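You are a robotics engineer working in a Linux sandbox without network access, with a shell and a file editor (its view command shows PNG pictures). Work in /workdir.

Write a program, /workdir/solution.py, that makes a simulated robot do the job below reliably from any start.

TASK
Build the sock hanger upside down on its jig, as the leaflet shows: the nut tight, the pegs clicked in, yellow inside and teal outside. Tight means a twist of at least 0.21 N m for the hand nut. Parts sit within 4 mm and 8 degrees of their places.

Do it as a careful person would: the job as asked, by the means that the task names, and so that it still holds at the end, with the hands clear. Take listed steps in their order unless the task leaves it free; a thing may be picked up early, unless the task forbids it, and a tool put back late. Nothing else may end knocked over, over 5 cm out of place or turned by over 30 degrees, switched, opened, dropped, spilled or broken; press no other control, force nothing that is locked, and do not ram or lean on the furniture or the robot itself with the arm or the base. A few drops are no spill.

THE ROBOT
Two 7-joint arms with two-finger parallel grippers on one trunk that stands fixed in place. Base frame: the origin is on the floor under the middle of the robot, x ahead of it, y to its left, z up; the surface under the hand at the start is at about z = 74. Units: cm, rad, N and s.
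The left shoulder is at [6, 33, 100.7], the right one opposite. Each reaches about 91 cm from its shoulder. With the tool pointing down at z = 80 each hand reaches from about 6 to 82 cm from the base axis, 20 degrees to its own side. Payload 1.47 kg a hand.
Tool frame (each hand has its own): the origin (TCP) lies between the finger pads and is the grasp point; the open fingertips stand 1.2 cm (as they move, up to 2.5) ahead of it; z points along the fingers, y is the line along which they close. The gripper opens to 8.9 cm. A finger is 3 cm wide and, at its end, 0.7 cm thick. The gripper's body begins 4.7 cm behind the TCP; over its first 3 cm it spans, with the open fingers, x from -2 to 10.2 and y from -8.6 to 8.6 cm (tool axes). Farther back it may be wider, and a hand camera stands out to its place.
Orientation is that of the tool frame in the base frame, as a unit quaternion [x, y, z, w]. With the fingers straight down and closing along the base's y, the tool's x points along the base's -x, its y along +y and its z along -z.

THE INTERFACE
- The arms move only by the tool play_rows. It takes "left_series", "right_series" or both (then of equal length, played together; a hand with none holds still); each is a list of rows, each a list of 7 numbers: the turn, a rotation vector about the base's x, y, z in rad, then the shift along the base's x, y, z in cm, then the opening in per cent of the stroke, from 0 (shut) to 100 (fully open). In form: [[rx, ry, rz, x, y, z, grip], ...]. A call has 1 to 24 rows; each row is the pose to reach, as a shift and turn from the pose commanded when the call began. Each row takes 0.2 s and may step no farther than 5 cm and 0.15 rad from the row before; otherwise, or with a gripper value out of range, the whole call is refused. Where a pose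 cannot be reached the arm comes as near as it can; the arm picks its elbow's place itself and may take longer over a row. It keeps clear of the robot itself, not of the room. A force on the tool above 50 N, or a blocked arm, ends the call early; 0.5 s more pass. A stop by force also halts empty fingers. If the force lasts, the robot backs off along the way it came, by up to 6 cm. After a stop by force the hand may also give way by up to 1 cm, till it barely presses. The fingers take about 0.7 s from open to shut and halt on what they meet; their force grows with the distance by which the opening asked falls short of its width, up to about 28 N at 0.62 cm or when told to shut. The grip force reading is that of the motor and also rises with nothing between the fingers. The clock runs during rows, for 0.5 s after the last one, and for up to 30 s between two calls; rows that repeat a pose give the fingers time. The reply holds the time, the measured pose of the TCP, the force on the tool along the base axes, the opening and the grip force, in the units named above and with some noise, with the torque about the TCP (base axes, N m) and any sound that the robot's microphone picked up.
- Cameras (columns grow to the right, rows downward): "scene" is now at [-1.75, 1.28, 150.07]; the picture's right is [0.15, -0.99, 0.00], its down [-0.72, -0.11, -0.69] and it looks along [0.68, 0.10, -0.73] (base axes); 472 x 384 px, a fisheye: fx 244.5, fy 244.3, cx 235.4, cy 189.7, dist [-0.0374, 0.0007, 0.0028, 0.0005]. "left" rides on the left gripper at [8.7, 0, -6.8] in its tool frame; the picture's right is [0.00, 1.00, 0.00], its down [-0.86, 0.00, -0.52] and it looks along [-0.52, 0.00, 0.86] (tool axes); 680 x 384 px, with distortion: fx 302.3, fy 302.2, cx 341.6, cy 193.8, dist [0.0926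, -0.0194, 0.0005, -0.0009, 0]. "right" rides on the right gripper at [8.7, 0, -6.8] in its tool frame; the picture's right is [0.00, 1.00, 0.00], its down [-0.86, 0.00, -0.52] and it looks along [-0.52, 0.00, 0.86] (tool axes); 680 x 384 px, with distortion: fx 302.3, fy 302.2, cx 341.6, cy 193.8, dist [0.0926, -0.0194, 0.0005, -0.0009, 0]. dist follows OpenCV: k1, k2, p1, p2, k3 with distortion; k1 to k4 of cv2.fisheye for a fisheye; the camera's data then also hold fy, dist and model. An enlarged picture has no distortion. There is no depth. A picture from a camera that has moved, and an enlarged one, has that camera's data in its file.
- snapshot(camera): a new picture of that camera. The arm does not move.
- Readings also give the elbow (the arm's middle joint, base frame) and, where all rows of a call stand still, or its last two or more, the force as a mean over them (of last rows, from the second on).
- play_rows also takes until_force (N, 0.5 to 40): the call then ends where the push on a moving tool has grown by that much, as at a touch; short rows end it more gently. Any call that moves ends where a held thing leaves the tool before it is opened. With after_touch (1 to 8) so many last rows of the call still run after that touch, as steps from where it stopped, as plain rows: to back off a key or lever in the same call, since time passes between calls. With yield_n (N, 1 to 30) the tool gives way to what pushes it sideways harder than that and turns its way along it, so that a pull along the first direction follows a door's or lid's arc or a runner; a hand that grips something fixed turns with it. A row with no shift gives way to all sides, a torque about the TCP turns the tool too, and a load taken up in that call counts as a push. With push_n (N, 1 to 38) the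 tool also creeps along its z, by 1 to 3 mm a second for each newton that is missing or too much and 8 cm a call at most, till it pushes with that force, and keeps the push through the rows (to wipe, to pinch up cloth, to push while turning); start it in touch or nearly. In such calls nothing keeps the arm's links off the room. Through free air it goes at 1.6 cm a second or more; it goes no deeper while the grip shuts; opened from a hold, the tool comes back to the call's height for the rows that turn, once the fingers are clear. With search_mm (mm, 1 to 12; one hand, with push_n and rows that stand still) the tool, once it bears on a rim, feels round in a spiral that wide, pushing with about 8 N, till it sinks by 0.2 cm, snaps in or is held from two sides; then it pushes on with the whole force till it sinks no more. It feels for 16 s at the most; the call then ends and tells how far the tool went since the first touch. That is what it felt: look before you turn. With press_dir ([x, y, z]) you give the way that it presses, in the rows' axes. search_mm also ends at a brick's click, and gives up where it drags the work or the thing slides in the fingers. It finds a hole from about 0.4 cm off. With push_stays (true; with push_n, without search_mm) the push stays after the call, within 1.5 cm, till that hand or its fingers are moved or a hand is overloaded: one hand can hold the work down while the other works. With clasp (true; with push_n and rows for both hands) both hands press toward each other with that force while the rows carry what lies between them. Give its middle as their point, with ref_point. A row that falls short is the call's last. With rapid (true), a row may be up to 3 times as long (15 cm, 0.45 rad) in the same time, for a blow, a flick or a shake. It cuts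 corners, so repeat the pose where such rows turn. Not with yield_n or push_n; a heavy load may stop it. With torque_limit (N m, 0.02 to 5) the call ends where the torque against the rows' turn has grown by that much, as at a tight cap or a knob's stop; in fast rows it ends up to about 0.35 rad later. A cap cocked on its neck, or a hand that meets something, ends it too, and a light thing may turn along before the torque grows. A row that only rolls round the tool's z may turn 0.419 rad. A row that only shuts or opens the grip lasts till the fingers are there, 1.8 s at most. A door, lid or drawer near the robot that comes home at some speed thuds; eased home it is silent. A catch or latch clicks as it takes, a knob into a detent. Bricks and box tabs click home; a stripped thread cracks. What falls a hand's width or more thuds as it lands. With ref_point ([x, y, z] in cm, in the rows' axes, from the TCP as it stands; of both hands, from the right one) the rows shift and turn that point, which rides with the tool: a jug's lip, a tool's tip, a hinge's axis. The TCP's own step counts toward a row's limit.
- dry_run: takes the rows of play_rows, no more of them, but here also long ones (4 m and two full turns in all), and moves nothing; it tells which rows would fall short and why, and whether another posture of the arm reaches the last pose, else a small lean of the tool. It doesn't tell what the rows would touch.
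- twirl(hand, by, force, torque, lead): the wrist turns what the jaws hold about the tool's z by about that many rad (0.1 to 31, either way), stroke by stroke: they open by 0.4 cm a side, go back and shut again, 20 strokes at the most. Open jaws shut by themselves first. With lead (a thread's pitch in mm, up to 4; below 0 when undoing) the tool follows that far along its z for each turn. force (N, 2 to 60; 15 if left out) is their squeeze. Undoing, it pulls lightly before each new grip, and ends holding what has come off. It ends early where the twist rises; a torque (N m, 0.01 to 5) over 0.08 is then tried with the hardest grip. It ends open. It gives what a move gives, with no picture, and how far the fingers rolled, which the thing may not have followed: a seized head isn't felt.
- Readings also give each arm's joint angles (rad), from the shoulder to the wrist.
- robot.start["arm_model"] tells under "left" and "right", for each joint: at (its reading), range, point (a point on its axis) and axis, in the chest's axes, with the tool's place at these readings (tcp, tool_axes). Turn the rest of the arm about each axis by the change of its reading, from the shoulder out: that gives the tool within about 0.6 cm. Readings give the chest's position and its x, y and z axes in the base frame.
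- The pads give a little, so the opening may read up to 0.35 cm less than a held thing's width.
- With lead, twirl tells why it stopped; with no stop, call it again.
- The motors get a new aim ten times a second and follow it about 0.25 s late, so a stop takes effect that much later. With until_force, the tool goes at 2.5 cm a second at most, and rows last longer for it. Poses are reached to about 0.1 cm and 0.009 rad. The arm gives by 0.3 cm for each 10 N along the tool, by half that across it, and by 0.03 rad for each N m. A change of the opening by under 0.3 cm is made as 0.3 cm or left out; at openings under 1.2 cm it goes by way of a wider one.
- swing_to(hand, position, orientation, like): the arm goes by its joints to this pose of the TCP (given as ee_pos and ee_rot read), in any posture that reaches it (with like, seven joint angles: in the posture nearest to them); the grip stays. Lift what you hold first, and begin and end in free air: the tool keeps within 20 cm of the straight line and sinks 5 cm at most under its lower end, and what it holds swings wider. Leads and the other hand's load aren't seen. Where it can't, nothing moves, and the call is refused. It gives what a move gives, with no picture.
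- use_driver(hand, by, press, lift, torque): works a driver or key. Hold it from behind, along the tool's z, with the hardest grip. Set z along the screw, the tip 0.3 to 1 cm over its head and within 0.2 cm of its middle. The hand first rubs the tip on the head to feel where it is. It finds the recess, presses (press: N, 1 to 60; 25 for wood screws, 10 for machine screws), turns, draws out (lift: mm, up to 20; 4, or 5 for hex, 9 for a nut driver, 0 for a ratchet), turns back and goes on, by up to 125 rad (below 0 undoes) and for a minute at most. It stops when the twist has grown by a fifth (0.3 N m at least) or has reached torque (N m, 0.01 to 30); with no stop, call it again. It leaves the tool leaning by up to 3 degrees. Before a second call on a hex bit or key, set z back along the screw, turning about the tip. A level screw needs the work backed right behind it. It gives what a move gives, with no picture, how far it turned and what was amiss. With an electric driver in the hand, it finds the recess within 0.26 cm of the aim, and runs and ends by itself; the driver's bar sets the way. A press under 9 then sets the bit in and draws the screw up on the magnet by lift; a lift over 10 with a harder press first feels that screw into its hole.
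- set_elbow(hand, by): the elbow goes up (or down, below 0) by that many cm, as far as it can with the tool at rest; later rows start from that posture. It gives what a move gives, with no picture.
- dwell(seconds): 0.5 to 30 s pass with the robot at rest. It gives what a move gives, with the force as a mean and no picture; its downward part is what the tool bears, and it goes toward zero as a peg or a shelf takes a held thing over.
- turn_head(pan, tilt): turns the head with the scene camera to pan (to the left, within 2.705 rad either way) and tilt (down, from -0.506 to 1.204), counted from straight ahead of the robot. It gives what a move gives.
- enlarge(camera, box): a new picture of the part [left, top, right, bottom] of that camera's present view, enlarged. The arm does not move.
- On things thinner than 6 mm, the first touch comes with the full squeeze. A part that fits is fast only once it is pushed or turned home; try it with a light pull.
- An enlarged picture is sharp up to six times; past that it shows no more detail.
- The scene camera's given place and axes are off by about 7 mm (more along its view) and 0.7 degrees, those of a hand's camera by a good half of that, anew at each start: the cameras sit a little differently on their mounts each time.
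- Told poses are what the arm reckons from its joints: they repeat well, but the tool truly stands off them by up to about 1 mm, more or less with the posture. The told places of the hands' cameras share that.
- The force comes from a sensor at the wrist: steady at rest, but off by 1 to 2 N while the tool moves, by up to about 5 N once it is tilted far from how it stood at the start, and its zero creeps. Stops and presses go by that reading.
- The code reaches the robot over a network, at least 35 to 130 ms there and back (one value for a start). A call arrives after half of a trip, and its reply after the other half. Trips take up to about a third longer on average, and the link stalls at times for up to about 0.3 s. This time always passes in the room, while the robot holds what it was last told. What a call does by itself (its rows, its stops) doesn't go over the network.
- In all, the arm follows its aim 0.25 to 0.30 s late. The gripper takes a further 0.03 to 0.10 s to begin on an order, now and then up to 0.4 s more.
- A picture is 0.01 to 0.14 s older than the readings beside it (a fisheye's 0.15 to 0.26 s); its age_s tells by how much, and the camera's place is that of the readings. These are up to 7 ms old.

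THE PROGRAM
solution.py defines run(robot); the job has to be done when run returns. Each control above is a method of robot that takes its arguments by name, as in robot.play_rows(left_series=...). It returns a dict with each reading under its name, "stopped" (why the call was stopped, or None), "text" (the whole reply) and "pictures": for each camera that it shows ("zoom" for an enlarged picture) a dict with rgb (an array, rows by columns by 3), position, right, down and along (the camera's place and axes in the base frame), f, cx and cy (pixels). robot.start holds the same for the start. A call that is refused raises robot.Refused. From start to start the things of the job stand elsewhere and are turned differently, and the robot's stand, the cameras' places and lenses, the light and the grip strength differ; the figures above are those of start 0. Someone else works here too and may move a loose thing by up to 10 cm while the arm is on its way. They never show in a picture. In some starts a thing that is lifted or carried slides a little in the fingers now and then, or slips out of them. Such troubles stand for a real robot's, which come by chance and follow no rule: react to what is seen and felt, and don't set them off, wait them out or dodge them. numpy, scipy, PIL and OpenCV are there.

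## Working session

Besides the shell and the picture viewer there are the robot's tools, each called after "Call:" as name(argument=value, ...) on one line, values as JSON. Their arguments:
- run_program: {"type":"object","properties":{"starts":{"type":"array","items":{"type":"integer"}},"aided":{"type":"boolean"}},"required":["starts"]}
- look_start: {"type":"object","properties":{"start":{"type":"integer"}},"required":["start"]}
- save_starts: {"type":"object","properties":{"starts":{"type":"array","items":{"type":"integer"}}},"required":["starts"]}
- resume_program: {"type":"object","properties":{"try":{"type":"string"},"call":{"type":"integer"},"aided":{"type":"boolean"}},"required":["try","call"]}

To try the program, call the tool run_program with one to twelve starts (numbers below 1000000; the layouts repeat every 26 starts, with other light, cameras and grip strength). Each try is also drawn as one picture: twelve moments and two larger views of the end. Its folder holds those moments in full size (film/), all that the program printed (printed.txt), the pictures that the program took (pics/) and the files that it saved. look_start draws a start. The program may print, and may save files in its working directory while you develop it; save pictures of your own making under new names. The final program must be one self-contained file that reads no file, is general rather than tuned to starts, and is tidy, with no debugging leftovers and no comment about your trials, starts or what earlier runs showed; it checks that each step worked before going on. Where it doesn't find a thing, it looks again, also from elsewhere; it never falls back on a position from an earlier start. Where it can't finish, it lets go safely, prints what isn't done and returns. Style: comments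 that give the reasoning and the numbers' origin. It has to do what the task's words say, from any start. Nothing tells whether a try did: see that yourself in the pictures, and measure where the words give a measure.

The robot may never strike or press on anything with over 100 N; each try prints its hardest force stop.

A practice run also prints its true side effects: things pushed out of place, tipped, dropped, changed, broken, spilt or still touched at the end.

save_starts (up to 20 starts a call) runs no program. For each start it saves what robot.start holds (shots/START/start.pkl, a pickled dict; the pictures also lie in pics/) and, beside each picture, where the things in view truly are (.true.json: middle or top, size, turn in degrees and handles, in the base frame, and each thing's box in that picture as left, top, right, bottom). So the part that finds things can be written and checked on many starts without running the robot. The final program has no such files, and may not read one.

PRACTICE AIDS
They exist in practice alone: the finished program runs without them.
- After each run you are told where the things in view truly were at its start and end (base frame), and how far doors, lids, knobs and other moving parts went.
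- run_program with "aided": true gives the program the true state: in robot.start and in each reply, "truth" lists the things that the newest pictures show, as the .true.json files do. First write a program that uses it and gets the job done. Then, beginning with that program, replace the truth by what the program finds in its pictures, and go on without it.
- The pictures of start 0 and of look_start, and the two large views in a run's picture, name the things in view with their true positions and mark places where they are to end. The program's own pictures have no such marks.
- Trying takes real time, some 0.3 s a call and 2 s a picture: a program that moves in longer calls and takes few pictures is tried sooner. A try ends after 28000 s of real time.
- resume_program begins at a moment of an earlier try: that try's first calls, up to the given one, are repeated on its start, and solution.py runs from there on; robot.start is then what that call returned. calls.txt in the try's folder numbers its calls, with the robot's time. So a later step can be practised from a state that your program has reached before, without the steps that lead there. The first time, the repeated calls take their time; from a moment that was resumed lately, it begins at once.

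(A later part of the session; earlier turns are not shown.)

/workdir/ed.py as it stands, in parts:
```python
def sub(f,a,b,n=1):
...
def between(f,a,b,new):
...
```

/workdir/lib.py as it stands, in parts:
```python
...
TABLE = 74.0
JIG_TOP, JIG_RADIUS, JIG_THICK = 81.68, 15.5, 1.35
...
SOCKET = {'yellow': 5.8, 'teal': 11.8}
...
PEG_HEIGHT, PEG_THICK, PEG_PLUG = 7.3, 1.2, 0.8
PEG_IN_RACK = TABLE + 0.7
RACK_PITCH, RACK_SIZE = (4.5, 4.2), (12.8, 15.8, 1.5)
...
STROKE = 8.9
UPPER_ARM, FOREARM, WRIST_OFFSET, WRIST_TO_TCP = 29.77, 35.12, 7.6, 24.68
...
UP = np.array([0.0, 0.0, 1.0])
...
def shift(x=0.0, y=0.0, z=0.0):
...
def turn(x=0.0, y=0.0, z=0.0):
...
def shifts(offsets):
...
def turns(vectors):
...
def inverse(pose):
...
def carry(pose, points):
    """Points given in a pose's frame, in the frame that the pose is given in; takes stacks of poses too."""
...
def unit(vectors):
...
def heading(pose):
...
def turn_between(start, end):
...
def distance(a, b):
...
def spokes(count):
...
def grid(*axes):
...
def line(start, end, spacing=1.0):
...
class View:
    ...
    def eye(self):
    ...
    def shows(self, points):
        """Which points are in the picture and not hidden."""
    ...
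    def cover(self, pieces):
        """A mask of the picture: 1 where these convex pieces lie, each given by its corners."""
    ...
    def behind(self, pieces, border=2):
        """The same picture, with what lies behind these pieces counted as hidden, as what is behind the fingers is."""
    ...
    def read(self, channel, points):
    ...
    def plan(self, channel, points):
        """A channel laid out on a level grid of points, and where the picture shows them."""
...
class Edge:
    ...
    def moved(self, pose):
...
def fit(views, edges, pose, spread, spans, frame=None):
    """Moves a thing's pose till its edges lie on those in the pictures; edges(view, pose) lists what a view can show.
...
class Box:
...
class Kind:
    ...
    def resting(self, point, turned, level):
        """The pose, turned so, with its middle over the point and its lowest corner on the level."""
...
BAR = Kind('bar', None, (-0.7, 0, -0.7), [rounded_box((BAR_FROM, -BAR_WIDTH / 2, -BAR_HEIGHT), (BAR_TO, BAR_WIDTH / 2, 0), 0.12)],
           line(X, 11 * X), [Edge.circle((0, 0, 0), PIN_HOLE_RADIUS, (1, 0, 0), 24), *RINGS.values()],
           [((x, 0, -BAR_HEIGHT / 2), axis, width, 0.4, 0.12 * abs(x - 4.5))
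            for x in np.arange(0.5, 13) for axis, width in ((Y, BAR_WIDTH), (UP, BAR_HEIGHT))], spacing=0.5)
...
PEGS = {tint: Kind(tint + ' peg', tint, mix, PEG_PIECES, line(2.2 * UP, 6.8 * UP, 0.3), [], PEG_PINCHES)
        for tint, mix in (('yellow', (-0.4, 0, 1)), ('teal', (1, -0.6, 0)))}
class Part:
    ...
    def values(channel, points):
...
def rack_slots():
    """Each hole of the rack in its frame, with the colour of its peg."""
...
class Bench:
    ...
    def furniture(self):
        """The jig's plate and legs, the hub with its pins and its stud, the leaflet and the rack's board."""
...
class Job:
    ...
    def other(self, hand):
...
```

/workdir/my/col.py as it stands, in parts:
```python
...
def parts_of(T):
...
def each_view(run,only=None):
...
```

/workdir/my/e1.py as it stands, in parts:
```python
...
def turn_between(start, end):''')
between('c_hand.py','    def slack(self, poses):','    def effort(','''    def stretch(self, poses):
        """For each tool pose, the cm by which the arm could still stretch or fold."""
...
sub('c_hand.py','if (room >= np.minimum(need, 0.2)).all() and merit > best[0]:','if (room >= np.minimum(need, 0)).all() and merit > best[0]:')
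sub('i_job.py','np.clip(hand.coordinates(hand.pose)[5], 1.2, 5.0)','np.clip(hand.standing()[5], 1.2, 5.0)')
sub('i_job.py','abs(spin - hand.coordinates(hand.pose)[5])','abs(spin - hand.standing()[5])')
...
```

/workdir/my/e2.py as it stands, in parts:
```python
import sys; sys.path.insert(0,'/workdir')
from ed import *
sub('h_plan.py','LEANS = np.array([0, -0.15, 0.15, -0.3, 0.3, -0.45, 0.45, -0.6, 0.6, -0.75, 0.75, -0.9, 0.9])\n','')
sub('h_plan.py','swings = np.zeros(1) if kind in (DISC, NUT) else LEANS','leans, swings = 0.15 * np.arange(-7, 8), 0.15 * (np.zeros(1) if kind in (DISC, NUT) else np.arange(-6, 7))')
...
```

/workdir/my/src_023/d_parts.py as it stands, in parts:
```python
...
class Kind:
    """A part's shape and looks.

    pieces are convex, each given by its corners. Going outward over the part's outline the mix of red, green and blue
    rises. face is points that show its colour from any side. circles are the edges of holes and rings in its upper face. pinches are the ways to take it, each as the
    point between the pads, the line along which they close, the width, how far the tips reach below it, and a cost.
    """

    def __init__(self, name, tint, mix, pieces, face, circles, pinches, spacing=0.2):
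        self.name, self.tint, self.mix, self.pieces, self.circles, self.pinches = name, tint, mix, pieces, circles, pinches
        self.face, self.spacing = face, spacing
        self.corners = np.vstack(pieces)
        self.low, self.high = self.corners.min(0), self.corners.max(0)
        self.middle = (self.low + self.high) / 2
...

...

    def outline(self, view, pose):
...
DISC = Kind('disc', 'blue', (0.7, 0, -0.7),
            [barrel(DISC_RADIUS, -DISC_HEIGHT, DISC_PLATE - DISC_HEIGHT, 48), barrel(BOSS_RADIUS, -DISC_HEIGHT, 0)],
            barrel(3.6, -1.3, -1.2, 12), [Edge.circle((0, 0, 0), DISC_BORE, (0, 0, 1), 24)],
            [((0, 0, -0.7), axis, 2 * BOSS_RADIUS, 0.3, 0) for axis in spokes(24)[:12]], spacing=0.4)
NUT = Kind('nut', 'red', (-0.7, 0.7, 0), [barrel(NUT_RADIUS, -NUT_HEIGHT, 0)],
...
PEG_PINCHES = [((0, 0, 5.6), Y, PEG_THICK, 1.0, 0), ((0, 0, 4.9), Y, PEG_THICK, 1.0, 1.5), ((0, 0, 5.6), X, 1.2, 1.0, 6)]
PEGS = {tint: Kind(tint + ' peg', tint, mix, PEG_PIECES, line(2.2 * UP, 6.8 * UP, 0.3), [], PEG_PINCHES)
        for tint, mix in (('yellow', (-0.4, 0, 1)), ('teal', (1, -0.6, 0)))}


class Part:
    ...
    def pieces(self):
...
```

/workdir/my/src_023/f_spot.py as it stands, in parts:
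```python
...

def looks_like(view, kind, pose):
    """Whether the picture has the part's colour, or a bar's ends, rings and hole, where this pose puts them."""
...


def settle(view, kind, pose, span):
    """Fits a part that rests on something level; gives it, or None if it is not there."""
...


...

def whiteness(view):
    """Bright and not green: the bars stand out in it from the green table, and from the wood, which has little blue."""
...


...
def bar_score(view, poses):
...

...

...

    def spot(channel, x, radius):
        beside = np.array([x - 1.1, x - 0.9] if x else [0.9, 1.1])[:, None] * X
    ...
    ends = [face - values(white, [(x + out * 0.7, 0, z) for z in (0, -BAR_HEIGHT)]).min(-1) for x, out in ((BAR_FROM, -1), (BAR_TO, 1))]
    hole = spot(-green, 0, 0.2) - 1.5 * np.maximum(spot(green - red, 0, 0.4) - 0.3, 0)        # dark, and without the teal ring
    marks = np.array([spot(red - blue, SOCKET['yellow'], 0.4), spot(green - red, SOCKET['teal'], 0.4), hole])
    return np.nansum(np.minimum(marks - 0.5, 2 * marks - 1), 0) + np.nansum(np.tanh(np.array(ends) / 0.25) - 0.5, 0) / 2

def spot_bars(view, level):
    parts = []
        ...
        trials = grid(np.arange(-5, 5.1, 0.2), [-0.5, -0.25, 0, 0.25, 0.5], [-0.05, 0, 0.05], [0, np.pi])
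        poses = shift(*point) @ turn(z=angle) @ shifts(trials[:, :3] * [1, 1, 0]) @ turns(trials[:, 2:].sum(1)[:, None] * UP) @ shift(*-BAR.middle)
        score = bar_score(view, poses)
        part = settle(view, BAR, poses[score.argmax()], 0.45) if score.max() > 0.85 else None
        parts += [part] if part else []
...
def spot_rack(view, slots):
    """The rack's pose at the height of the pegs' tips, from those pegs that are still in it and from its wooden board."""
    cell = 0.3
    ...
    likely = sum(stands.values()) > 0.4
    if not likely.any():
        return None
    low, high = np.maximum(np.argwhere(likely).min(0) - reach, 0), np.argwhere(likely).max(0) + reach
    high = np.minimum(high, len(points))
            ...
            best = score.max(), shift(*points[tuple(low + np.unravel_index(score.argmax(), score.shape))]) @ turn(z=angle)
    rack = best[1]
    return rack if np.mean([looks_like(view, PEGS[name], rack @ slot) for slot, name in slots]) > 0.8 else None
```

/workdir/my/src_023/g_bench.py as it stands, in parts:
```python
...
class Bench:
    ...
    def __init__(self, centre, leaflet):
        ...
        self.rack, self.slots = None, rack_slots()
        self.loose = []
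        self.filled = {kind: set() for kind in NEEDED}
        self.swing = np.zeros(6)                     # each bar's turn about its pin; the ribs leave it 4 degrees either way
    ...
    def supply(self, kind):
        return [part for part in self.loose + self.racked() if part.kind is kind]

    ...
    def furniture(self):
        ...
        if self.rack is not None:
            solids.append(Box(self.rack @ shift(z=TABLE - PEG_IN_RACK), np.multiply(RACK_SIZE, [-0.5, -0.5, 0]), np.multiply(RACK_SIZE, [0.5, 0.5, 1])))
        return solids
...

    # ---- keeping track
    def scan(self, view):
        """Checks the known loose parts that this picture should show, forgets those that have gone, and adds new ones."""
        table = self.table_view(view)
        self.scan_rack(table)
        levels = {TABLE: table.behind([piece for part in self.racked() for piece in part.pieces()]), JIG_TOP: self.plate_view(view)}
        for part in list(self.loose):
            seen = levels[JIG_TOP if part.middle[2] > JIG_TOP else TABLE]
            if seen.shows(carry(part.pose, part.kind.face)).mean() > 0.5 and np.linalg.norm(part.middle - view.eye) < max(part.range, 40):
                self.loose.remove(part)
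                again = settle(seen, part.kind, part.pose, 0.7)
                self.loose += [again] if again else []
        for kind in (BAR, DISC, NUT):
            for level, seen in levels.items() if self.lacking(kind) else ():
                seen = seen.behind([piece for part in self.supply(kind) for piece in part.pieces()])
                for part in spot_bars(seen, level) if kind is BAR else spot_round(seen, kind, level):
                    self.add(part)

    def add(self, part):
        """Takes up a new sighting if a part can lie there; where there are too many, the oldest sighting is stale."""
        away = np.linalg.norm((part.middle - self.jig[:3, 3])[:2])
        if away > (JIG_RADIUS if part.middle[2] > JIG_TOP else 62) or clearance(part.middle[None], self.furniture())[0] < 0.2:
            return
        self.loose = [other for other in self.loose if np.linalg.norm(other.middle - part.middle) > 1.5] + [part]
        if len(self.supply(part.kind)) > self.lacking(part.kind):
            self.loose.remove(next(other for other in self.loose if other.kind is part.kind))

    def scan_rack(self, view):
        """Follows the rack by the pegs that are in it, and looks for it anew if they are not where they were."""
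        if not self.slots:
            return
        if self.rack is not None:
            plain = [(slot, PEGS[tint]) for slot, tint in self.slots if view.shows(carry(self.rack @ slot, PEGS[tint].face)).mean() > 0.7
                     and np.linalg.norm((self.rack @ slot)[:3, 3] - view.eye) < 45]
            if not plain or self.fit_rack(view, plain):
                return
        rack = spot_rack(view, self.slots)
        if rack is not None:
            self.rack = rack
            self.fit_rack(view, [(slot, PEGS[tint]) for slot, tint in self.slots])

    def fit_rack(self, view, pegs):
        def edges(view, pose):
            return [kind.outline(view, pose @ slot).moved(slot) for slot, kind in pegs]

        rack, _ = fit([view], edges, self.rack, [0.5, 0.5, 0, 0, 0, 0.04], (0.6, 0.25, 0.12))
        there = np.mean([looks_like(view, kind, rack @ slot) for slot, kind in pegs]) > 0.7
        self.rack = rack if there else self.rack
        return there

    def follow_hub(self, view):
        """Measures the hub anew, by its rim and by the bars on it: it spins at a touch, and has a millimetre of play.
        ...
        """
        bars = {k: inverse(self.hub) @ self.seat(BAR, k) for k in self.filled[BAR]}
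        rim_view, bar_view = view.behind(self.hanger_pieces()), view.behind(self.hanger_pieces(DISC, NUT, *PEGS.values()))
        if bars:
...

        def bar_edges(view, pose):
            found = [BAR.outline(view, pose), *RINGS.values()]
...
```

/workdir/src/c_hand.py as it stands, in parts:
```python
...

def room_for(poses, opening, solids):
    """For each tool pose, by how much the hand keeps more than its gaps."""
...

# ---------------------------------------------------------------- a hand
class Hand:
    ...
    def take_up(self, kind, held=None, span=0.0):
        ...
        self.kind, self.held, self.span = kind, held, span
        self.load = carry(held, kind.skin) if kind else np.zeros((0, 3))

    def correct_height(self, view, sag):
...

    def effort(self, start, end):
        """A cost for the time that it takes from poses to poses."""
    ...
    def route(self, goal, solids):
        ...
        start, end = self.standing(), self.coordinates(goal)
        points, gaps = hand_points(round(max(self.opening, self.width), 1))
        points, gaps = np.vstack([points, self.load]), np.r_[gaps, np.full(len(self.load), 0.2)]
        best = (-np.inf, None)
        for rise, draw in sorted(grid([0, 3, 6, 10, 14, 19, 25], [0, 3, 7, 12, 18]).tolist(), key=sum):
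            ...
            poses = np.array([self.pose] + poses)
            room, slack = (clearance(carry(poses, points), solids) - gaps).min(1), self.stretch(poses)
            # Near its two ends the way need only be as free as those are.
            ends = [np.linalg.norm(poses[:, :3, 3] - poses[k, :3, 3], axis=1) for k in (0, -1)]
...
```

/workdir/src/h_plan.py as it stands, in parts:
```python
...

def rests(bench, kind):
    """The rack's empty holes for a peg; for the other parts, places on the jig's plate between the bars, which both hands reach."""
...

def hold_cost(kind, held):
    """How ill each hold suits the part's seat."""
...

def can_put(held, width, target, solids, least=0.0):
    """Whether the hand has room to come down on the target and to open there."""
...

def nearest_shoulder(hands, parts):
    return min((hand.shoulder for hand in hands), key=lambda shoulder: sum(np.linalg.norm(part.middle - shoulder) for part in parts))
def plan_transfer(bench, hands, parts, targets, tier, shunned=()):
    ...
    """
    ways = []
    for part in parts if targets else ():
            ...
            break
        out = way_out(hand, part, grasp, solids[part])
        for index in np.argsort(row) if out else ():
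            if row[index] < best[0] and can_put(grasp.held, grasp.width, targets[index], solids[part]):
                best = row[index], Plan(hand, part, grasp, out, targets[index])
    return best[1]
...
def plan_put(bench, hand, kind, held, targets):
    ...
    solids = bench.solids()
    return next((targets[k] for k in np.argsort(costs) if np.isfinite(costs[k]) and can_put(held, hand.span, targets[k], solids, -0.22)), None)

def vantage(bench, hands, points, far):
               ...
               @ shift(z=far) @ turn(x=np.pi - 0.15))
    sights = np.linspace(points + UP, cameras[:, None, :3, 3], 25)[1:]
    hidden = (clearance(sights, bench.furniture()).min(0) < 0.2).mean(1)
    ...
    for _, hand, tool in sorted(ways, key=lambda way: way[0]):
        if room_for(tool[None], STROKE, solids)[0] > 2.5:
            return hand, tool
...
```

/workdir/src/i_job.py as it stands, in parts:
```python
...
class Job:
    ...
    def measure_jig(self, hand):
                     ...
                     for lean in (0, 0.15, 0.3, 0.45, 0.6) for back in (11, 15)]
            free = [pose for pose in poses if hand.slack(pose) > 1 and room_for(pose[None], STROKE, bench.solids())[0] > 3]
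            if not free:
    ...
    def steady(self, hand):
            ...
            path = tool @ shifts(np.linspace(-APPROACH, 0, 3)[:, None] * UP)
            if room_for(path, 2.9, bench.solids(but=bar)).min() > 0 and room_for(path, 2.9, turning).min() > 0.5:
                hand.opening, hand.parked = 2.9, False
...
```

```bash
cd /workdir; cat > my/e3.py <<'E'
import sys; sys.path.insert(0,'/workdir')
from ed import *
# ---- hand: room incl. forearm
between('c_hand.py','def room_for(poses, opening, solids):','# ---------------------------------------------------------------- a hand','')
sub('c_hand.py','''    def effort(self, start, end):''','''    def room(self, poses, opening, solids):
        """For each tool pose, by how much the hand keeps more than its gaps, and the forearm 1 cm.

        The forearm is about 10 cm thick and, with the elbow up, stays above the line from the wrist to the shoulder.
        """
        points, gaps = hand_points(round(opening, 1))
        wrists = poses[:, :3, 3] - WRIST_TO_TCP * poses[:, :3, 2]
        forearm = wrists[:, None] + unit(self.shoulder - wrists)[:, None] * np.arange(4, 36, 2)[:, None]
        underside = (forearm[:, :, None] + np.vstack([-5 * UP, 4 * spokes(6) - 3 * UP])).reshape(len(poses), -1, 3)
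        return np.minimum((clearance(carry(poses, points), solids) - gaps).min(-1), clearance(underside, solids).min(-1) - 1.0)

    def effort(self, start, end):''')
between('c_hand.py','        points, gaps = hand_points(round(max(self.opening, self.width), 1))','        best = (-np.inf, None)','')
sub('c_hand.py','''            room, slack = (clearance(carry(poses, points), solids) - gaps).min(1), self.stretch(poses)
''','''            room, slack = self.room(poses, max(self.opening, self.width), solids), self.stretch(poses)
            if self.kind:
                room = np.minimum(room, clearance(carry(poses @ self.held, self.kind.skin), solids).min(1) - 0.2)
''')
sub('c_hand.py','''        self.load = carry(held, kind.skin) if kind else np.zeros((0, 3))
''','')
sub('i_job.py','room_for(pose[None], STROKE, bench.solids())','hand.room(pose[None], STROKE, bench.solids())')
sub('i_job.py','room_for(path, 2.9, bench.solids(but=bar)).min() > 0 and room_for(path, 2.9, turning)','hand.room(path, 2.9, bench.solids(but=bar)).min() > 0 and hand.room(path, 2.9, turning)')
sub('h_plan.py','room_for(tool[None], STROKE, solids)','hand.room(tool[None], STROKE, solids)')
between('h_plan.py','def can_put(','def nearest_shoulder','''def can_put(hand, held, width, target, solids, least=0.0):
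    """Whether the hand has room to come down on the target and to open there."""
    return hand.room(shifts(np.array([0, 1.5, 3, 5, 8])[:, None] * UP) @ target.pose @ inverse(held), width + 1.2, solids).min() > least


def way_out(hand, part, grasp, solids):
    """The poses by which hand and part get to where they can rise freely, as from under the jig's rim; None if there are none."""
    if hand.room(grasp.tool @ shifts(np.linspace(-APPROACH, 0, 4)[:, None] * UP), grasp.opening, solids).min() < 0:
        return None
    load = carry(grasp.tool @ grasp.held, part.kind.skin)
    racked = part.kind in PEGS.values() and part.upright
    first = UP * (PEG_PLUG + 0.25 if racked else 0.3)
    gap = clearance(load + first, solids).min()
    if gap < 0.1 and np.linalg.norm(turn_between(grasp.tool @ grasp.held, part.pose)) > 0.01:
        return None                                  # the closing fingers would turn it against something
    backs = [-far * grasp.tool[:3, 2] for far in (3, 6, 9)]
    for aside in [UP, 2.5 * UP] + backs + [far * ray + rise * UP for far in (1.5, 3, 5, 8, 11) for rise in (1.5, 3.5) for ray in spokes(12)]:
        offsets = first + np.vstack([line(0 * UP, aside), aside + line(UP, 8 * UP)])
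        gaps, path = clearance(load + offsets[:, None], solids).min(1), shifts(offsets) @ grasp.tool
        if gaps.min() > min(gap - 0.02, 0.35) and gaps[-9:].min() > 0.6 and hand.slack(path).min() > 0:
            room = hand.room(path, grasp.width, solids)
            tight = np.flatnonzero(room[-8:] < 0.3)
            if room.min() > 0:
                return [path[0], path[-9], *path[-8:][tight[-1:]]]
    return None


def hidden_share(eyes, points, solids):
    """For each eye, the share of the points that the solids hide from it."""
    return (clearance(np.linspace(points + 0.5 * UP, eyes[..., None, :], 25)[1:], solids).min(0) < 0.1).mean(-1)


''')
sub('h_plan.py','''        out = way_out(hand, part, grasp, solids[part])
''','''        out = way_out(hand, part, grasp, solids[part])
        if out and hidden_share((grasp.tool @ shift(z=-APPROACH) @ hand.mount)[:3, 3], carry(part.pose, part.kind.face), solids[part]) > 0.5:
            row = row + 3                            # the last look would not show the part
''')
sub('h_plan.py','can_put(grasp.held, grasp.width','can_put(hand, grasp.held, grasp.width')
sub('h_plan.py','can_put(held, hand.span','can_put(hand, held, hand.span')
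between('h_plan.py','    sights = np.linspace(points + UP','    ways = []','''    hidden = hidden_share(cameras[:, :3, 3], points, bench.furniture())
''')
between('h_plan.py','def rests(bench, kind):','def hold_cost','''def free_places(bench, kind, poses, cost, gap):
    """Targets at those poses that the part can come down on with this gap to everything but what it is to rest on."""
    solids, rises = bench.solids(), np.arange(gap + 1, 9)[:, None, None] * UP
    return [Target(None, pose, cost) for pose in poses if clearance(carry(pose, kind.skin) + rises, solids).min() > gap]


def rests(bench, kind):
    """The rack's empty holes for a peg; for the other parts, places on the jig's plate between the bars, which both hands reach."""
    if kind in PEGS.values():
        holes = [hole for hole, _ in rack_slots() if all(distance(hole, taken) > 1 for taken, _ in bench.slots)]
        return free_places(bench, kind, [bench.rack @ hole @ turn(z=spin) for hole in holes for spin in np.arange(12) * np.pi / 6], 6.0, 1.0)
    poses = []
    for angle in heading(bench.hub) + (np.arange(6) + 0.5) * np.pi / 3:
        point = carry(bench.jig @ turn(z=angle), [(12.3 if kind is BAR else 11.3, 0, 0)])[0]
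        if all(np.linalg.norm(part.middle - point) > 5 for part in bench.loose):
            poses += [kind.resting(point, turn(z=angle + spin), JIG_TOP) for spin in np.arange(0, 2 * np.pi, np.pi if kind is BAR else np.pi / 3)]
    return [Target(None, pose, 6.0) for pose in poses]


def clearings(bench, kind, pose):
    """Free places on the table on both sides of the jig, for a part to lie there on the side that is undermost in this pose."""
    lie = max(kind.lies, key=lambda lie: lie[2, :3] @ pose[2, :3])
    poses = [kind.resting(bench.jig[:2, 3] + offset, turn(z=spin) @ lie, TABLE)
             for offset in grid([-8, -2, 4, 10], [-38, -32, -26, 26, 32, 38]) for spin in np.arange(8) * np.pi / 4]
    solids = bench.solids()
    return [Target(None, pose, 9.0) for pose in poses if clearance(carry(pose, kind.skin) + 4 * UP, solids).min() > 4]


''')
E
python3 my/e3.py; grep -n "room_for" src/*.py; python3 - <<'E'
import pickle,glob,numpy as np
# the table's extent relative to the jig, from the truth of where parts were laid
lay=pickle.load(open('/workdir/my/lay.pkl','rb')); sc=pickle.load(open('/workdir/my/scene.pkl','rb'))
P=np.array([np.r_[np.array(t['centre'][:2])-sc[s][0][:2],t['centre'][:2]] for s in range(26) for t in lay[s][1] if any(k in t['name'] for k in('arm','disc','nut','peg'))])
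print(P.min(0),P.max(0)); print(np.array([sc[s][0][:2] for s in range(26)]).round(0).tolist())
E
```

```text
[-19.  -47.1  24.8 -58.4] [29.6 42.4 89.  69.9]
[[51.0, -0.0], [46.0, -1.0], [62.0, 4.0], [40.0, -6.0], [46.0, 0.0], [60.0, -1.0], [51.0, -6.0], [62.0, -6.0], [62.0, -7.0], [46.0, 40.0], [47.0, 4.0], [52.0, 0.0], [46.0, -2.0], [61.0, -2.0], [60.0, -12.0], [47.0, -11.0], [51.0, -5.0], [50.0, 10.0], [62.0, 5.0], [60.0, -6.0], [60.0, 4.0], [62.0, -12.0], [46.0, -12.0], [46.0, 19.0], [57.0, 4.0], [46.0, 5.0]]
```

```bash
cd /workdir; cat > my/e4.py <<'E'
import sys; sys.path.insert(0,'/workdir')
from ed import *
between('d_parts.py','''    pieces are convex, each given by its corners.''','''        self.corners = np.vstack(pieces)''','''    pieces are convex, each given by its corners. Going outward over the part's outline the mix of red, green and blue
    rises. face is points that show its colour from any side. circles are the edges of holes and rings in its upper face.
    pinches are the ways to take it, each as the point between the pads, the line along which they close, the width,
    how far the tips reach below it, and a cost. lies are the turns in which it rests on a table.
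    """

    def __init__(self, name, tint, mix, pieces, face, circles=(), pinches=(), lies=(np.eye(4),), spacing=0.2):
        self.name, self.tint, self.mix, self.pieces, self.face = name, tint, mix, pieces, face
        self.circles, self.pinches, self.lies, self.spacing = list(circles), pinches, lies, spacing
''')
sub('d_parts.py','''PEGS = {tint: Kind(tint + ' peg', tint, mix, PEG_PIECES, line(2.2 * UP, 6.8 * UP, 0.3), [], PEG_PINCHES)
        for tint, mix in (('yellow', (-0.4, 0, 1)), ('teal', (1, -0.6, 0)))}
''','''PEG_LIES = [turn(x=side * np.pi / 2) for side in (-1, 1)] + [turn(y=side * (np.pi / 2 + 0.08)) for side in (-1, 1)]     # flat, and on a lever
PEGS = {tint: Kind(tint + ' peg', tint, mix, PEG_PIECES, line(2.2 * UP, 6.8 * UP, 0.3), (), PEG_PINCHES, PEG_LIES)
        for tint, mix in (('yellow', (-0.4, 0, 1)), ('teal', (1, -0.6, 0)))}
# The rack's frame: origin in the middle of its board, at the height of the pegs' tips.
BOARD = Kind('rack', 'wood', (-2.0, 2.0, 0), [grid([-0.5, 0.5], [-0.5, 0.5], [0, 1]) * RACK_SIZE + (TABLE - PEG_IN_RACK) * UP], None, spacing=0.5)
''')
sub('g_bench.py','''            solids.append(Box(self.rack @ shift(z=TABLE - PEG_IN_RACK), np.multiply(RACK_SIZE, [-0.5, -0.5, 0]), np.multiply(RACK_SIZE, [0.5, 0.5, 1])))''','''            solids.append(Box(self.rack, BOARD.low, BOARD.high))''')
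between('f_spot.py','def looks_like(','def settle(','''def likeness(view, kind, pose):
    """About 1 if the picture has the part's colour, or a bar's ends, rings and hole, where this pose puts them; -1 if it has not."""
    if kind is BAR:
        return bar_score(view, pose[None])[0] - 0.35
    points = carry(pose, kind.face)
    shown = view.shows(points)
    return 2 * view.read(view.tint(kind.tint), points[shown]).mean() - 1 if shown.mean() > 0.25 else 0.0


def looks_like(view, kind, pose):
    return likeness(view, kind, pose) > 0.2


def plainly_missing(view, kind, pose):
    return likeness(view, kind, pose) < -0.6


''')
sub('f_spot.py','''def whiteness(view):''','''def overlap(view, part):
    """How well a part's shape covers the patch of its colour round it: what they share, over what either takes up."""
    shape = view.cover(part.pieces())
    patch = view.tint(part.kind.tint) * cv2.dilate(shape, np.ones((15, 15)))
    return (np.minimum(shape, patch) * (1 - view.hidden)).sum() / (np.maximum(shape, patch) * (1 - view.hidden)).sum()


def spot_pegs(view, kind, level):
    """Pegs that have fallen over: streaks of their colour, tried with the plug at either end, lying flat and on a lever."""
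    cell, parts = 0.2, []
    points = ground(view, level + PEG_THICK / 2, cell)
    tint, shown = view.plan(view.tint(kind.tint), points)
    count, labels = cv2.connectedComponents(cv2.morphologyEx(np.uint8((tint > 0.5) & shown), cv2.MORPH_CLOSE, np.ones((4, 4))))
    for label in range(1, count):
        patch = points[labels == label]
        if not 3 < len(patch) * cell ** 2 < 24:      # cm2; a peg covers 7 from straight above, and a socket's ring 0.8
            continue
        axis = np.linalg.svd(patch - patch.mean(0), full_matrices=False)[2][0]
        along = (patch - patch.mean(0)) @ axis
        middle = patch.mean(0) + axis * (along.min() + along.max()) / 2
        turned = [turn(z=np.arctan2(way[1], way[0]) - np.arctan2(lie[1, 2], lie[0, 2])) @ lie for way in (axis, -axis) for lie in kind.lies[::2]]
        trials = [part for part in (settle(view, kind, kind.resting(middle, pose, level), 0.8) for pose in turned) if part]
        parts += [part for part in sorted(trials, key=lambda part: overlap(view, part))[-1:] if overlap(view, part) > 0.55]
    return parts


def whiteness(view):''')
sub('f_spot.py','''    """The rack's pose at the height of the pegs' tips, from those pegs that are still in it and from its wooden board."""''','''    """The likeliest pose of the rack, from those pegs that are still in it and from its board, and the share of them seen there."""''')
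sub('f_spot.py','''    if not likely.any():
        return None
''','''    if not likely.any():
        return None, 0.0
''')
sub('f_spot.py','''    rack = best[1]
    return rack if np.mean([looks_like(view, PEGS[name], rack @ slot) for slot, name in slots]) > 0.8 else None
''','''    return best[1], np.mean([looks_like(view, PEGS[name], best[1] @ slot) for slot, name in slots])


def spot(view, kind, level):
    return (spot_bars if kind is BAR else spot_round if kind in (DISC, NUT) else spot_pegs)(view, kind, level)
''')
sub('f_spot.py','def spot_bars(view, level):','def spot_bars(view, kind, level):')
sub('f_spot.py','@ shift(*-BAR.middle)','@ shift(*-kind.middle)')
sub('f_spot.py','settle(view, BAR, poses[score.argmax()], 0.45)','settle(view, kind, poses[score.argmax()], 0.45)')
sub('f_spot.py','    def spot(channel, x, radius):','    def mark(channel, x, radius):')
sub('f_spot.py','hole = spot(-green, 0, 0.2) - 1.5 * np.maximum(spot(green','hole = mark(-green, 0, 0.2) - 1.5 * np.maximum(mark(green')
sub('f_spot.py',"[spot(red - blue, SOCKET['yellow'], 0.4), spot(green","[mark(red - blue, SOCKET['yellow'], 0.4), mark(green")

# ---- bench
sub('g_bench.py','''        self.loose = []
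        self.filled''','''        self.rack_lost = True
        self.loose = []
        self.traces = []                             # places to look at first for what is missing, the last one first
        self.filled''')
sub('g_bench.py','''        return [part for part in self.loose + self.racked() if part.kind is kind]''','''        return [part for part in self.loose + ([] if self.rack_lost else self.racked()) if part.kind is kind]''')
between('g_bench.py','    # ---- keeping track','    def follow_hub','''    # ---- keeping track
    def scan(self, view):
        """Checks the known loose parts that this picture should show, forgets those that have gone, and adds new ones."""
        if view.eye[2] < JIG_TOP + 3:
            return
        self.notice_spin(view)
        table = self.table_view(view)
        self.scan_rack(table)
        table, plate = table.behind([piece for part in self.racked() for piece in part.pieces()]), self.plate_view(view)
        # A fallen peg is told by its colour alone, and may lie across the hanger.
        over = view.behind(self.hanger_pieces(*PEGS.values()))

        def seen(kind, level):
            return table if level < JIG_TOP else over if kind in PEGS.values() else plate

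        for part in list(self.loose):
            there = seen(part.kind, part.middle[2])
            if there.shows(carry(part.pose, part.kind.face)).mean() > 0.5 and np.linalg.norm(part.middle - view.eye) < max(part.range, 40):
                self.loose.remove(part)
                again = None if part.kind in PEGS.values() else settle(there, part.kind, part.pose, 0.7)
                self.loose += [again] if again else []
        for kind in NEEDED:
            fallen = not self.rack_lost and len(self.supply(kind)) < self.lacking(kind)
            for level in (TABLE, JIG_TOP) if (fallen if kind in PEGS.values() else self.lacking(kind)) else ():
                there = seen(kind, level).behind([piece for part in self.loose if part.kind is kind for piece in part.pieces()])
                for part in spot(there, kind, level):
                    self.add(self.bed(there, part))

    def bed(self, view, part):
        """A part is sighted as if on the bare table or plate; this lifts it, along the line of sight, onto what it lies on."""
        if clearance(carry(part.pose, part.kind.spine), self.solids(but=part)).min() > 0.25 or part.kind in (DISC, NUT):
            return part
        middle, spine = part.middle, carry(part.pose, part.kind.spine)
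        rise, tilt = grid(np.arange(0, 3.5, 0.15), sorted(np.linspace(-0.45, 0.45, 13), key=abs)).T
        poses = (shifts(middle + rise[:, None] * (view.eye - middle) / (view.eye - middle)[2])
                 @ turns(tilt[:, None] * unit(np.cross(UP, spine[-1] - spine[0]))) @ shift(*-middle) @ part.pose)
        clear = clearance(carry(poses, part.kind.spine), self.solids(but=part)).min(-1) > 0.45
        return clear.any() and settle(view, part.kind, poses[clear.argmax()], 0.7) or part

    def add(self, part):
        """Takes up a new sighting if a part can lie there; where there are too many, the oldest sighting is stale."""
        away = np.linalg.norm((part.middle - self.jig[:3, 3])[:2])
        if away > (JIG_RADIUS if part.middle[2] > JIG_TOP else 62) or clearance(part.middle[None], self.furniture())[0] < 0.2:
            return
        self.loose = [other for other in self.loose if np.linalg.norm(other.middle - part.middle) > 1.5] + [part]
        if len(self.supply(part.kind)) > self.lacking(part.kind):
            self.loose.remove(next(other for other in self.loose if other.kind is part.kind))

    def scan_rack(self, view):
        """Follows the rack, looks for it anew if it is not where it was, and strikes off pegs that have left it."""
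        if not self.rack_lost and self.slots:
            close = np.linalg.norm(self.rack[:3, 3] - view.eye) < 45
            if not close or view.shows(carry(self.rack, 4 * spokes(12))).mean() < 0.5:
                return
            self.rack_lost = not self.fit_rack(view)
            self.traces += [self.rack[:3, 3]] * self.rack_lost
        if self.rack_lost:
            rack, share = spot_rack(view, self.slots)
            if share > 0.8:
                self.rack, self.rack_lost = rack, False
                self.fit_rack(view)
            elif share > 0.2:
                self.traces.append(rack[:3, 3])
            return
        for part in self.racked():
            if plainly_missing(view, part.kind, part.pose):
                self.take(part)
                self.traces.append(part.middle)

    def fit_rack(self, view):
        """Tells whether the rack is about where it was, by its pegs or its board, and if so takes in where exactly."""
        pegs = [(slot, PEGS[tint]) for slot, tint in self.slots if view.shows(carry(self.rack @ slot, PEGS[tint].face)).mean() > 0.7]

        def edges(view, pose):
            return [kind.outline(view, pose @ slot).moved(slot) for slot, kind in pegs]

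        rack, _ = fit([view], edges, self.rack, [0.5, 0.5, 0, 0, 0, 0.04], (0.6, 0.25, 0.12))
        if sum(looks_like(view, kind, rack @ slot) for slot, kind in pegs) > 0.7 * len(pegs):
            self.rack = rack
            return True
        board = view.behind([piece for part in self.racked() for piece in part.pieces()])
        return fit([board], BOARD.edges, self.rack, [0.1, 0.1, 0, 0, 0, 0.01], (0.4, 0.25))[1][0] > 0.6

    def notice_spin(self, view):
        """The hub spins at a touch. Each point that is shown votes for the heading that puts a bar on a white strip."""
        bars = [inverse(self.hub) @ self.seat(BAR, k) for k in self.filled[BAR]]
        if not bars:
            return
        view, angles = view.behind(self.hanger_pieces(DISC, NUT, *PEGS.values())), np.linspace(-0.5, 0.5, 101)
        along = np.r_[np.arange(0.8, 5, 0.5), np.arange(6.8, 11, 0.5)]                    # not on the hole and the rings
        tracks = np.array([carry(self.hub @ turns(angles[:, None] * UP), np.vstack([carry(bar, grid(along, [y], [z])) for bar in bars]))
                           for y, z in ((0, 0), (-1.6, -0.7), (1.6, -0.7))])
        white = view.read(whiteness(view), tracks)
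        votes = ((np.clip(white[0] - white[1:].max(0), 0, 0.25) * 8 - 1) * view.shows(tracks).all(0)).sum(1)
        votes = gaussian_filter1d(votes, 3, mode='nearest')
        if votes.max() > max(votes[50], 0) + 8:
            self.hub = self.hub @ turn(z=angles[votes.argmax()])

    def strike_off(self, view):
        """Notes as free the seats on which this picture plainly has no part."""
        self.follow_hub(view)
        for kind, seats in self.filled.items():
            for k in list(seats):
                if plainly_missing(view.behind(self.hanger_pieces(DISC, NUT, *PEGS.values())) if kind is BAR else view, kind, self.seat(kind, k)):
                    seats.remove(k)
                    self.traces.append(self.seat(kind, k)[:3, 3])

''')
between('g_bench.py',"        bars = {k: inverse(self.hub) @ self.seat(BAR, k) for k in self.filled[BAR]}\n        rim_view","        def bar_edges",'''        self.notice_spin(view)
        bars = {k: inverse(self.hub) @ self.seat(BAR, k) for k in self.filled[BAR]}
        rim_view, bar_view = view.behind(self.hanger_pieces()), view.behind(self.hanger_pieces(DISC, NUT, *PEGS.values()))

''')
E
python3 my/e4.py; ./build.sh rec.py; sed -n '/def follow_hub/,$p' src/g_bench.py
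```

```text
    def follow_hub(self, view):
        """Measures the hub anew, by its rim and by the bars on it: it spins at a touch, and has a millimetre of play.

        The disc hides the ribs, so the hub's heading is taken to be the one that most bars agree on.
        Gives how much too high the hub seemed to be.
        """
        self.notice_spin(view)
        bars = {k: inverse(self.hub) @ self.seat(BAR, k) for k in self.filled[BAR]}
        rim_view, bar_view = view.behind(self.hanger_pieces()), view.behind(self.hanger_pieces(DISC, NUT, *PEGS.values()))

        def bar_edges(view, pose):
            found = [BAR.outline(view, pose), *RINGS.values()]
            return [edge.only(bar_view.shows(carry(pose, edge.points)) & (edge.points[:, 0] > 2.5)) for edge in found]

        def edges(view, pose):
            return [edge.moved(bar) for bar in bars.values() for edge in bar_edges(view, pose @ bar)] + rims(rim_view, pose)

        hub, _ = fit([view], edges, self.jig @ turn(z=heading(self.hub)), [0.2, 0.2, 0.12, 0, 0, 0.05 if bars else 0], (0.5, 0.2, 0.12))
        for k, bar in bars.items():
            if (bar_edges(view, hub @ bar)[0].points[:, 0] > 6).sum() >= 8:
                pose, shares = fit([view], bar_edges, hub @ bar, [0, 0, 0, 0, 0, 0.04], (0.7, 0.25, 0.12))
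                self.swing[k] += heading(inverse(hub @ bar) @ pose) * (shares[0] > 0.6)
        common = np.median(self.swing[list(bars)]) if bars else 0.0
        self.swing[list(bars)] -= common
        # A turn of the hub moves a bar's outer half a third more than the same turn about its pin.
        self.hub = shift(z=JIG_TOP - hub[2, 3]) @ hub @ turn(z=0.75 * common)
        return hub[2, 3] - JIG_TOP
```

```bash
cd /workdir; cat > my/e5.py <<'E'
import sys; sys.path.insert(0,'/workdir')
from ed import *
sub('g_bench.py','''        if view.eye[2] < JIG_TOP + 3:
            return
        self.notice_spin(view)
''','''        levels = [level for level in (TABLE, JIG_TOP) if view.eye[2] > level + 4]
        if JIG_TOP in levels:
            self.notice_spin(view)
''')
sub('g_bench.py','for level in (TABLE, JIG_TOP) if (fallen','for level in levels if (fallen')
sub('g_bench.py','''            if there.shows(carry(part.pose, part.kind.face)).mean() > 0.5 and np.linalg.norm(part.middle - view.eye) < max(part.range, 40):''',
'''            close = np.linalg.norm(part.middle - view.eye) < max(part.range, 40) and view.eye[2] > part.middle[2] + 3.5
            if close and there.shows(carry(part.pose, part.kind.face)).mean() > 0.5:''')
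between('g_bench.py','        if not self.rack_lost and self.slots:','    def fit_rack','''        if not self.slots:
            return
        if self.rack is not None and np.linalg.norm(self.rack[:3, 3] - view.eye) < 45 and view.shows(carry(self.rack, 4 * spokes(12))).mean() > 0.5:
            self.rack_lost = not self.fit_rack(view)
            if self.rack_lost:
                self.traces.append(self.rack[:3, 3])
            for part in () if self.rack_lost else self.racked():
                if plainly_missing(view, part.kind, part.pose):
                    self.take(part)
                    self.traces.append(part.middle)
        if self.rack_lost:
            rack, share = spot_rack(view, self.slots)
            if share > 0.8:
                self.rack, self.rack_lost = rack, False
                self.fit_rack(view)
            elif share > 0.2:
                self.traces.append(rack[:3, 3])

''')
E
python3 my/e5.py; ./build.sh rec.py; cat > my/t4.py <<'E'
from st import *
from col import each_view,parts_of
import glob,copy
# notice_spin: no false jumps, and true ones found
for run in sys.argv[1:]:
    S=pickle.load(open(f'runs/{run}/states.pkl','rb')); calls=sorted(S); res=[]
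    if not calls: continue
    st={c:pickle.loads(S[c]) for c in calls}
    for i,s,v,T in each_view('runs/'+run):
        if i<=calls[0] or (run=='023_start18' and i>58) or v.eye[2]<JIG_TOP+4: continue
        x=st[max(c for c in calls if c<i)]
        b=Bench(np.zeros(3),np.eye(4)); b.__dict__.update(x['bench']); b.filled={KINDS[n]:set(q) for n,q in x['filled'].items()}
        if not b.filled[BAR]: continue
        held=[p for p in parts_of(T) if np.linalg.norm(p.middle-v.tool[:3,3])<8 and p.middle[2]>83.5]
        vv=v.behind([q for p in held for q in p.pieces()])
        h0=b.hub.copy(); o=[]
        for d in (0,0.1,-0.2,0.35):
            b.hub=h0@turn(z=d); b.notice_spin(vv); o.append(heading(inverse(h0)@b.hub))
        res.append(o)
        if abs(o[0])>0.01 or any(abs(e)>0.06 and abs(e-d)>0.001 for e,d in zip(o,(0,0.1,-0.2,0.35))): print(run,i,np.round(o,2),len(b.filled[BAR]))
    res=np.array(res)
    if len(res): print(run,len(res),'recovered',(abs(res)<0.05).mean(0).round(2))
E
python3 my/t4.py 023_start5 023_start8 023_start12 023_start15 023_start18 023_start23 019_start3
```

```text
023_start5 15 recovered [1.   0.53 0.53 0.53]
023_start8 8 recovered [1.   0.75 0.75 0.75]
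023_start12 415 [-0.05 -0.05 -0.05 -0.05] 6
023_start12 455 [0.04 0.04 0.04 0.04] 6
023_start12 153 recovered [0.99 0.21 0.2  0.2 ]
023_start15 9 recovered [1.   0.44 0.44 0.44]
023_start18 5 recovered [1. 0. 0. 0.]
023_start23 321 [0.03 0.03 0.03 0.03] 6
023_start23 49 recovered [1.   0.57 0.57 0.53]
019_start3 754 [0.09 0.1  0.09 0.09] 6
019_start3 770 [-0.04 -0.04 -0.04 -0.04] 6
019_start3 793 [-0.06 -0.06 -0.06 -0.06] 6
019_start3 800 [-0.08 -0.07 -0.08 -0.06] 6
019_start3 807 [-0.08 -0.07 -0.08 -0.07] 6
019_start3 814 [-0.12 -0.1  -0.12 -0.15] 6
019_start3 821 [-0.16 -0.16 -0.2  -0.15] 6
019_start3 828 [-0.15 -0.14 -0.2  -0.15] 6
019_start3 252 recovered [0.97 0.36 0.36 0.36]
```

```bash
cd /workdir; sed -i 's/        if not b.filled\[BAR\]: continue/        if not b.filled[BAR] or np.linalg.norm((v.tool-b.jig)[:2,3])>16: continue/; s/^        res.append(o)$/        res.append(o)\n        if abs(o[2])>0.1: print("  not recovered",i,len(b.filled[BAR]),round(np.linalg.norm((v.tool-b.jig)[:2,3]),1),end=";")/' my/t4.py; python3 my/t4.py 023_start5 023_start12 023_start23
```

```text
  not recovered 40 1 7.3;  not recovered 45 1 7.4;  not recovered 96 5 15.2;023_start5 9 recovered [1.   0.67 0.67 0.67]
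  not recovered 91 4 9.3;023_start12 415 [-0.05 -0.05 -0.05 -0.05] 6
023_start12 455 [0.04 0.04 0.04 0.04] 6
  not recovered 529 6 14.6;  not recovered 553 6 14.5;  not recovered 571 6 14.5;  not recovered 580 6 14.7;  not recovered 598 6 14.6;  not recovered 608 6 15.1;  not recovered 618 6 14.5;  not recovered 638 6 14.7;  not recovered 648 6 14.2;023_start12 38 recovered [0.97 0.74 0.71 0.71]
  not recovered 39 1 7.2;  not recovered 44 1 7.3;  not recovered 147 6 11.2;023_start23 321 [0.03 0.03 0.03 0.03] 6
023_start23 27 recovered [1.   0.89 0.89 0.81]
```

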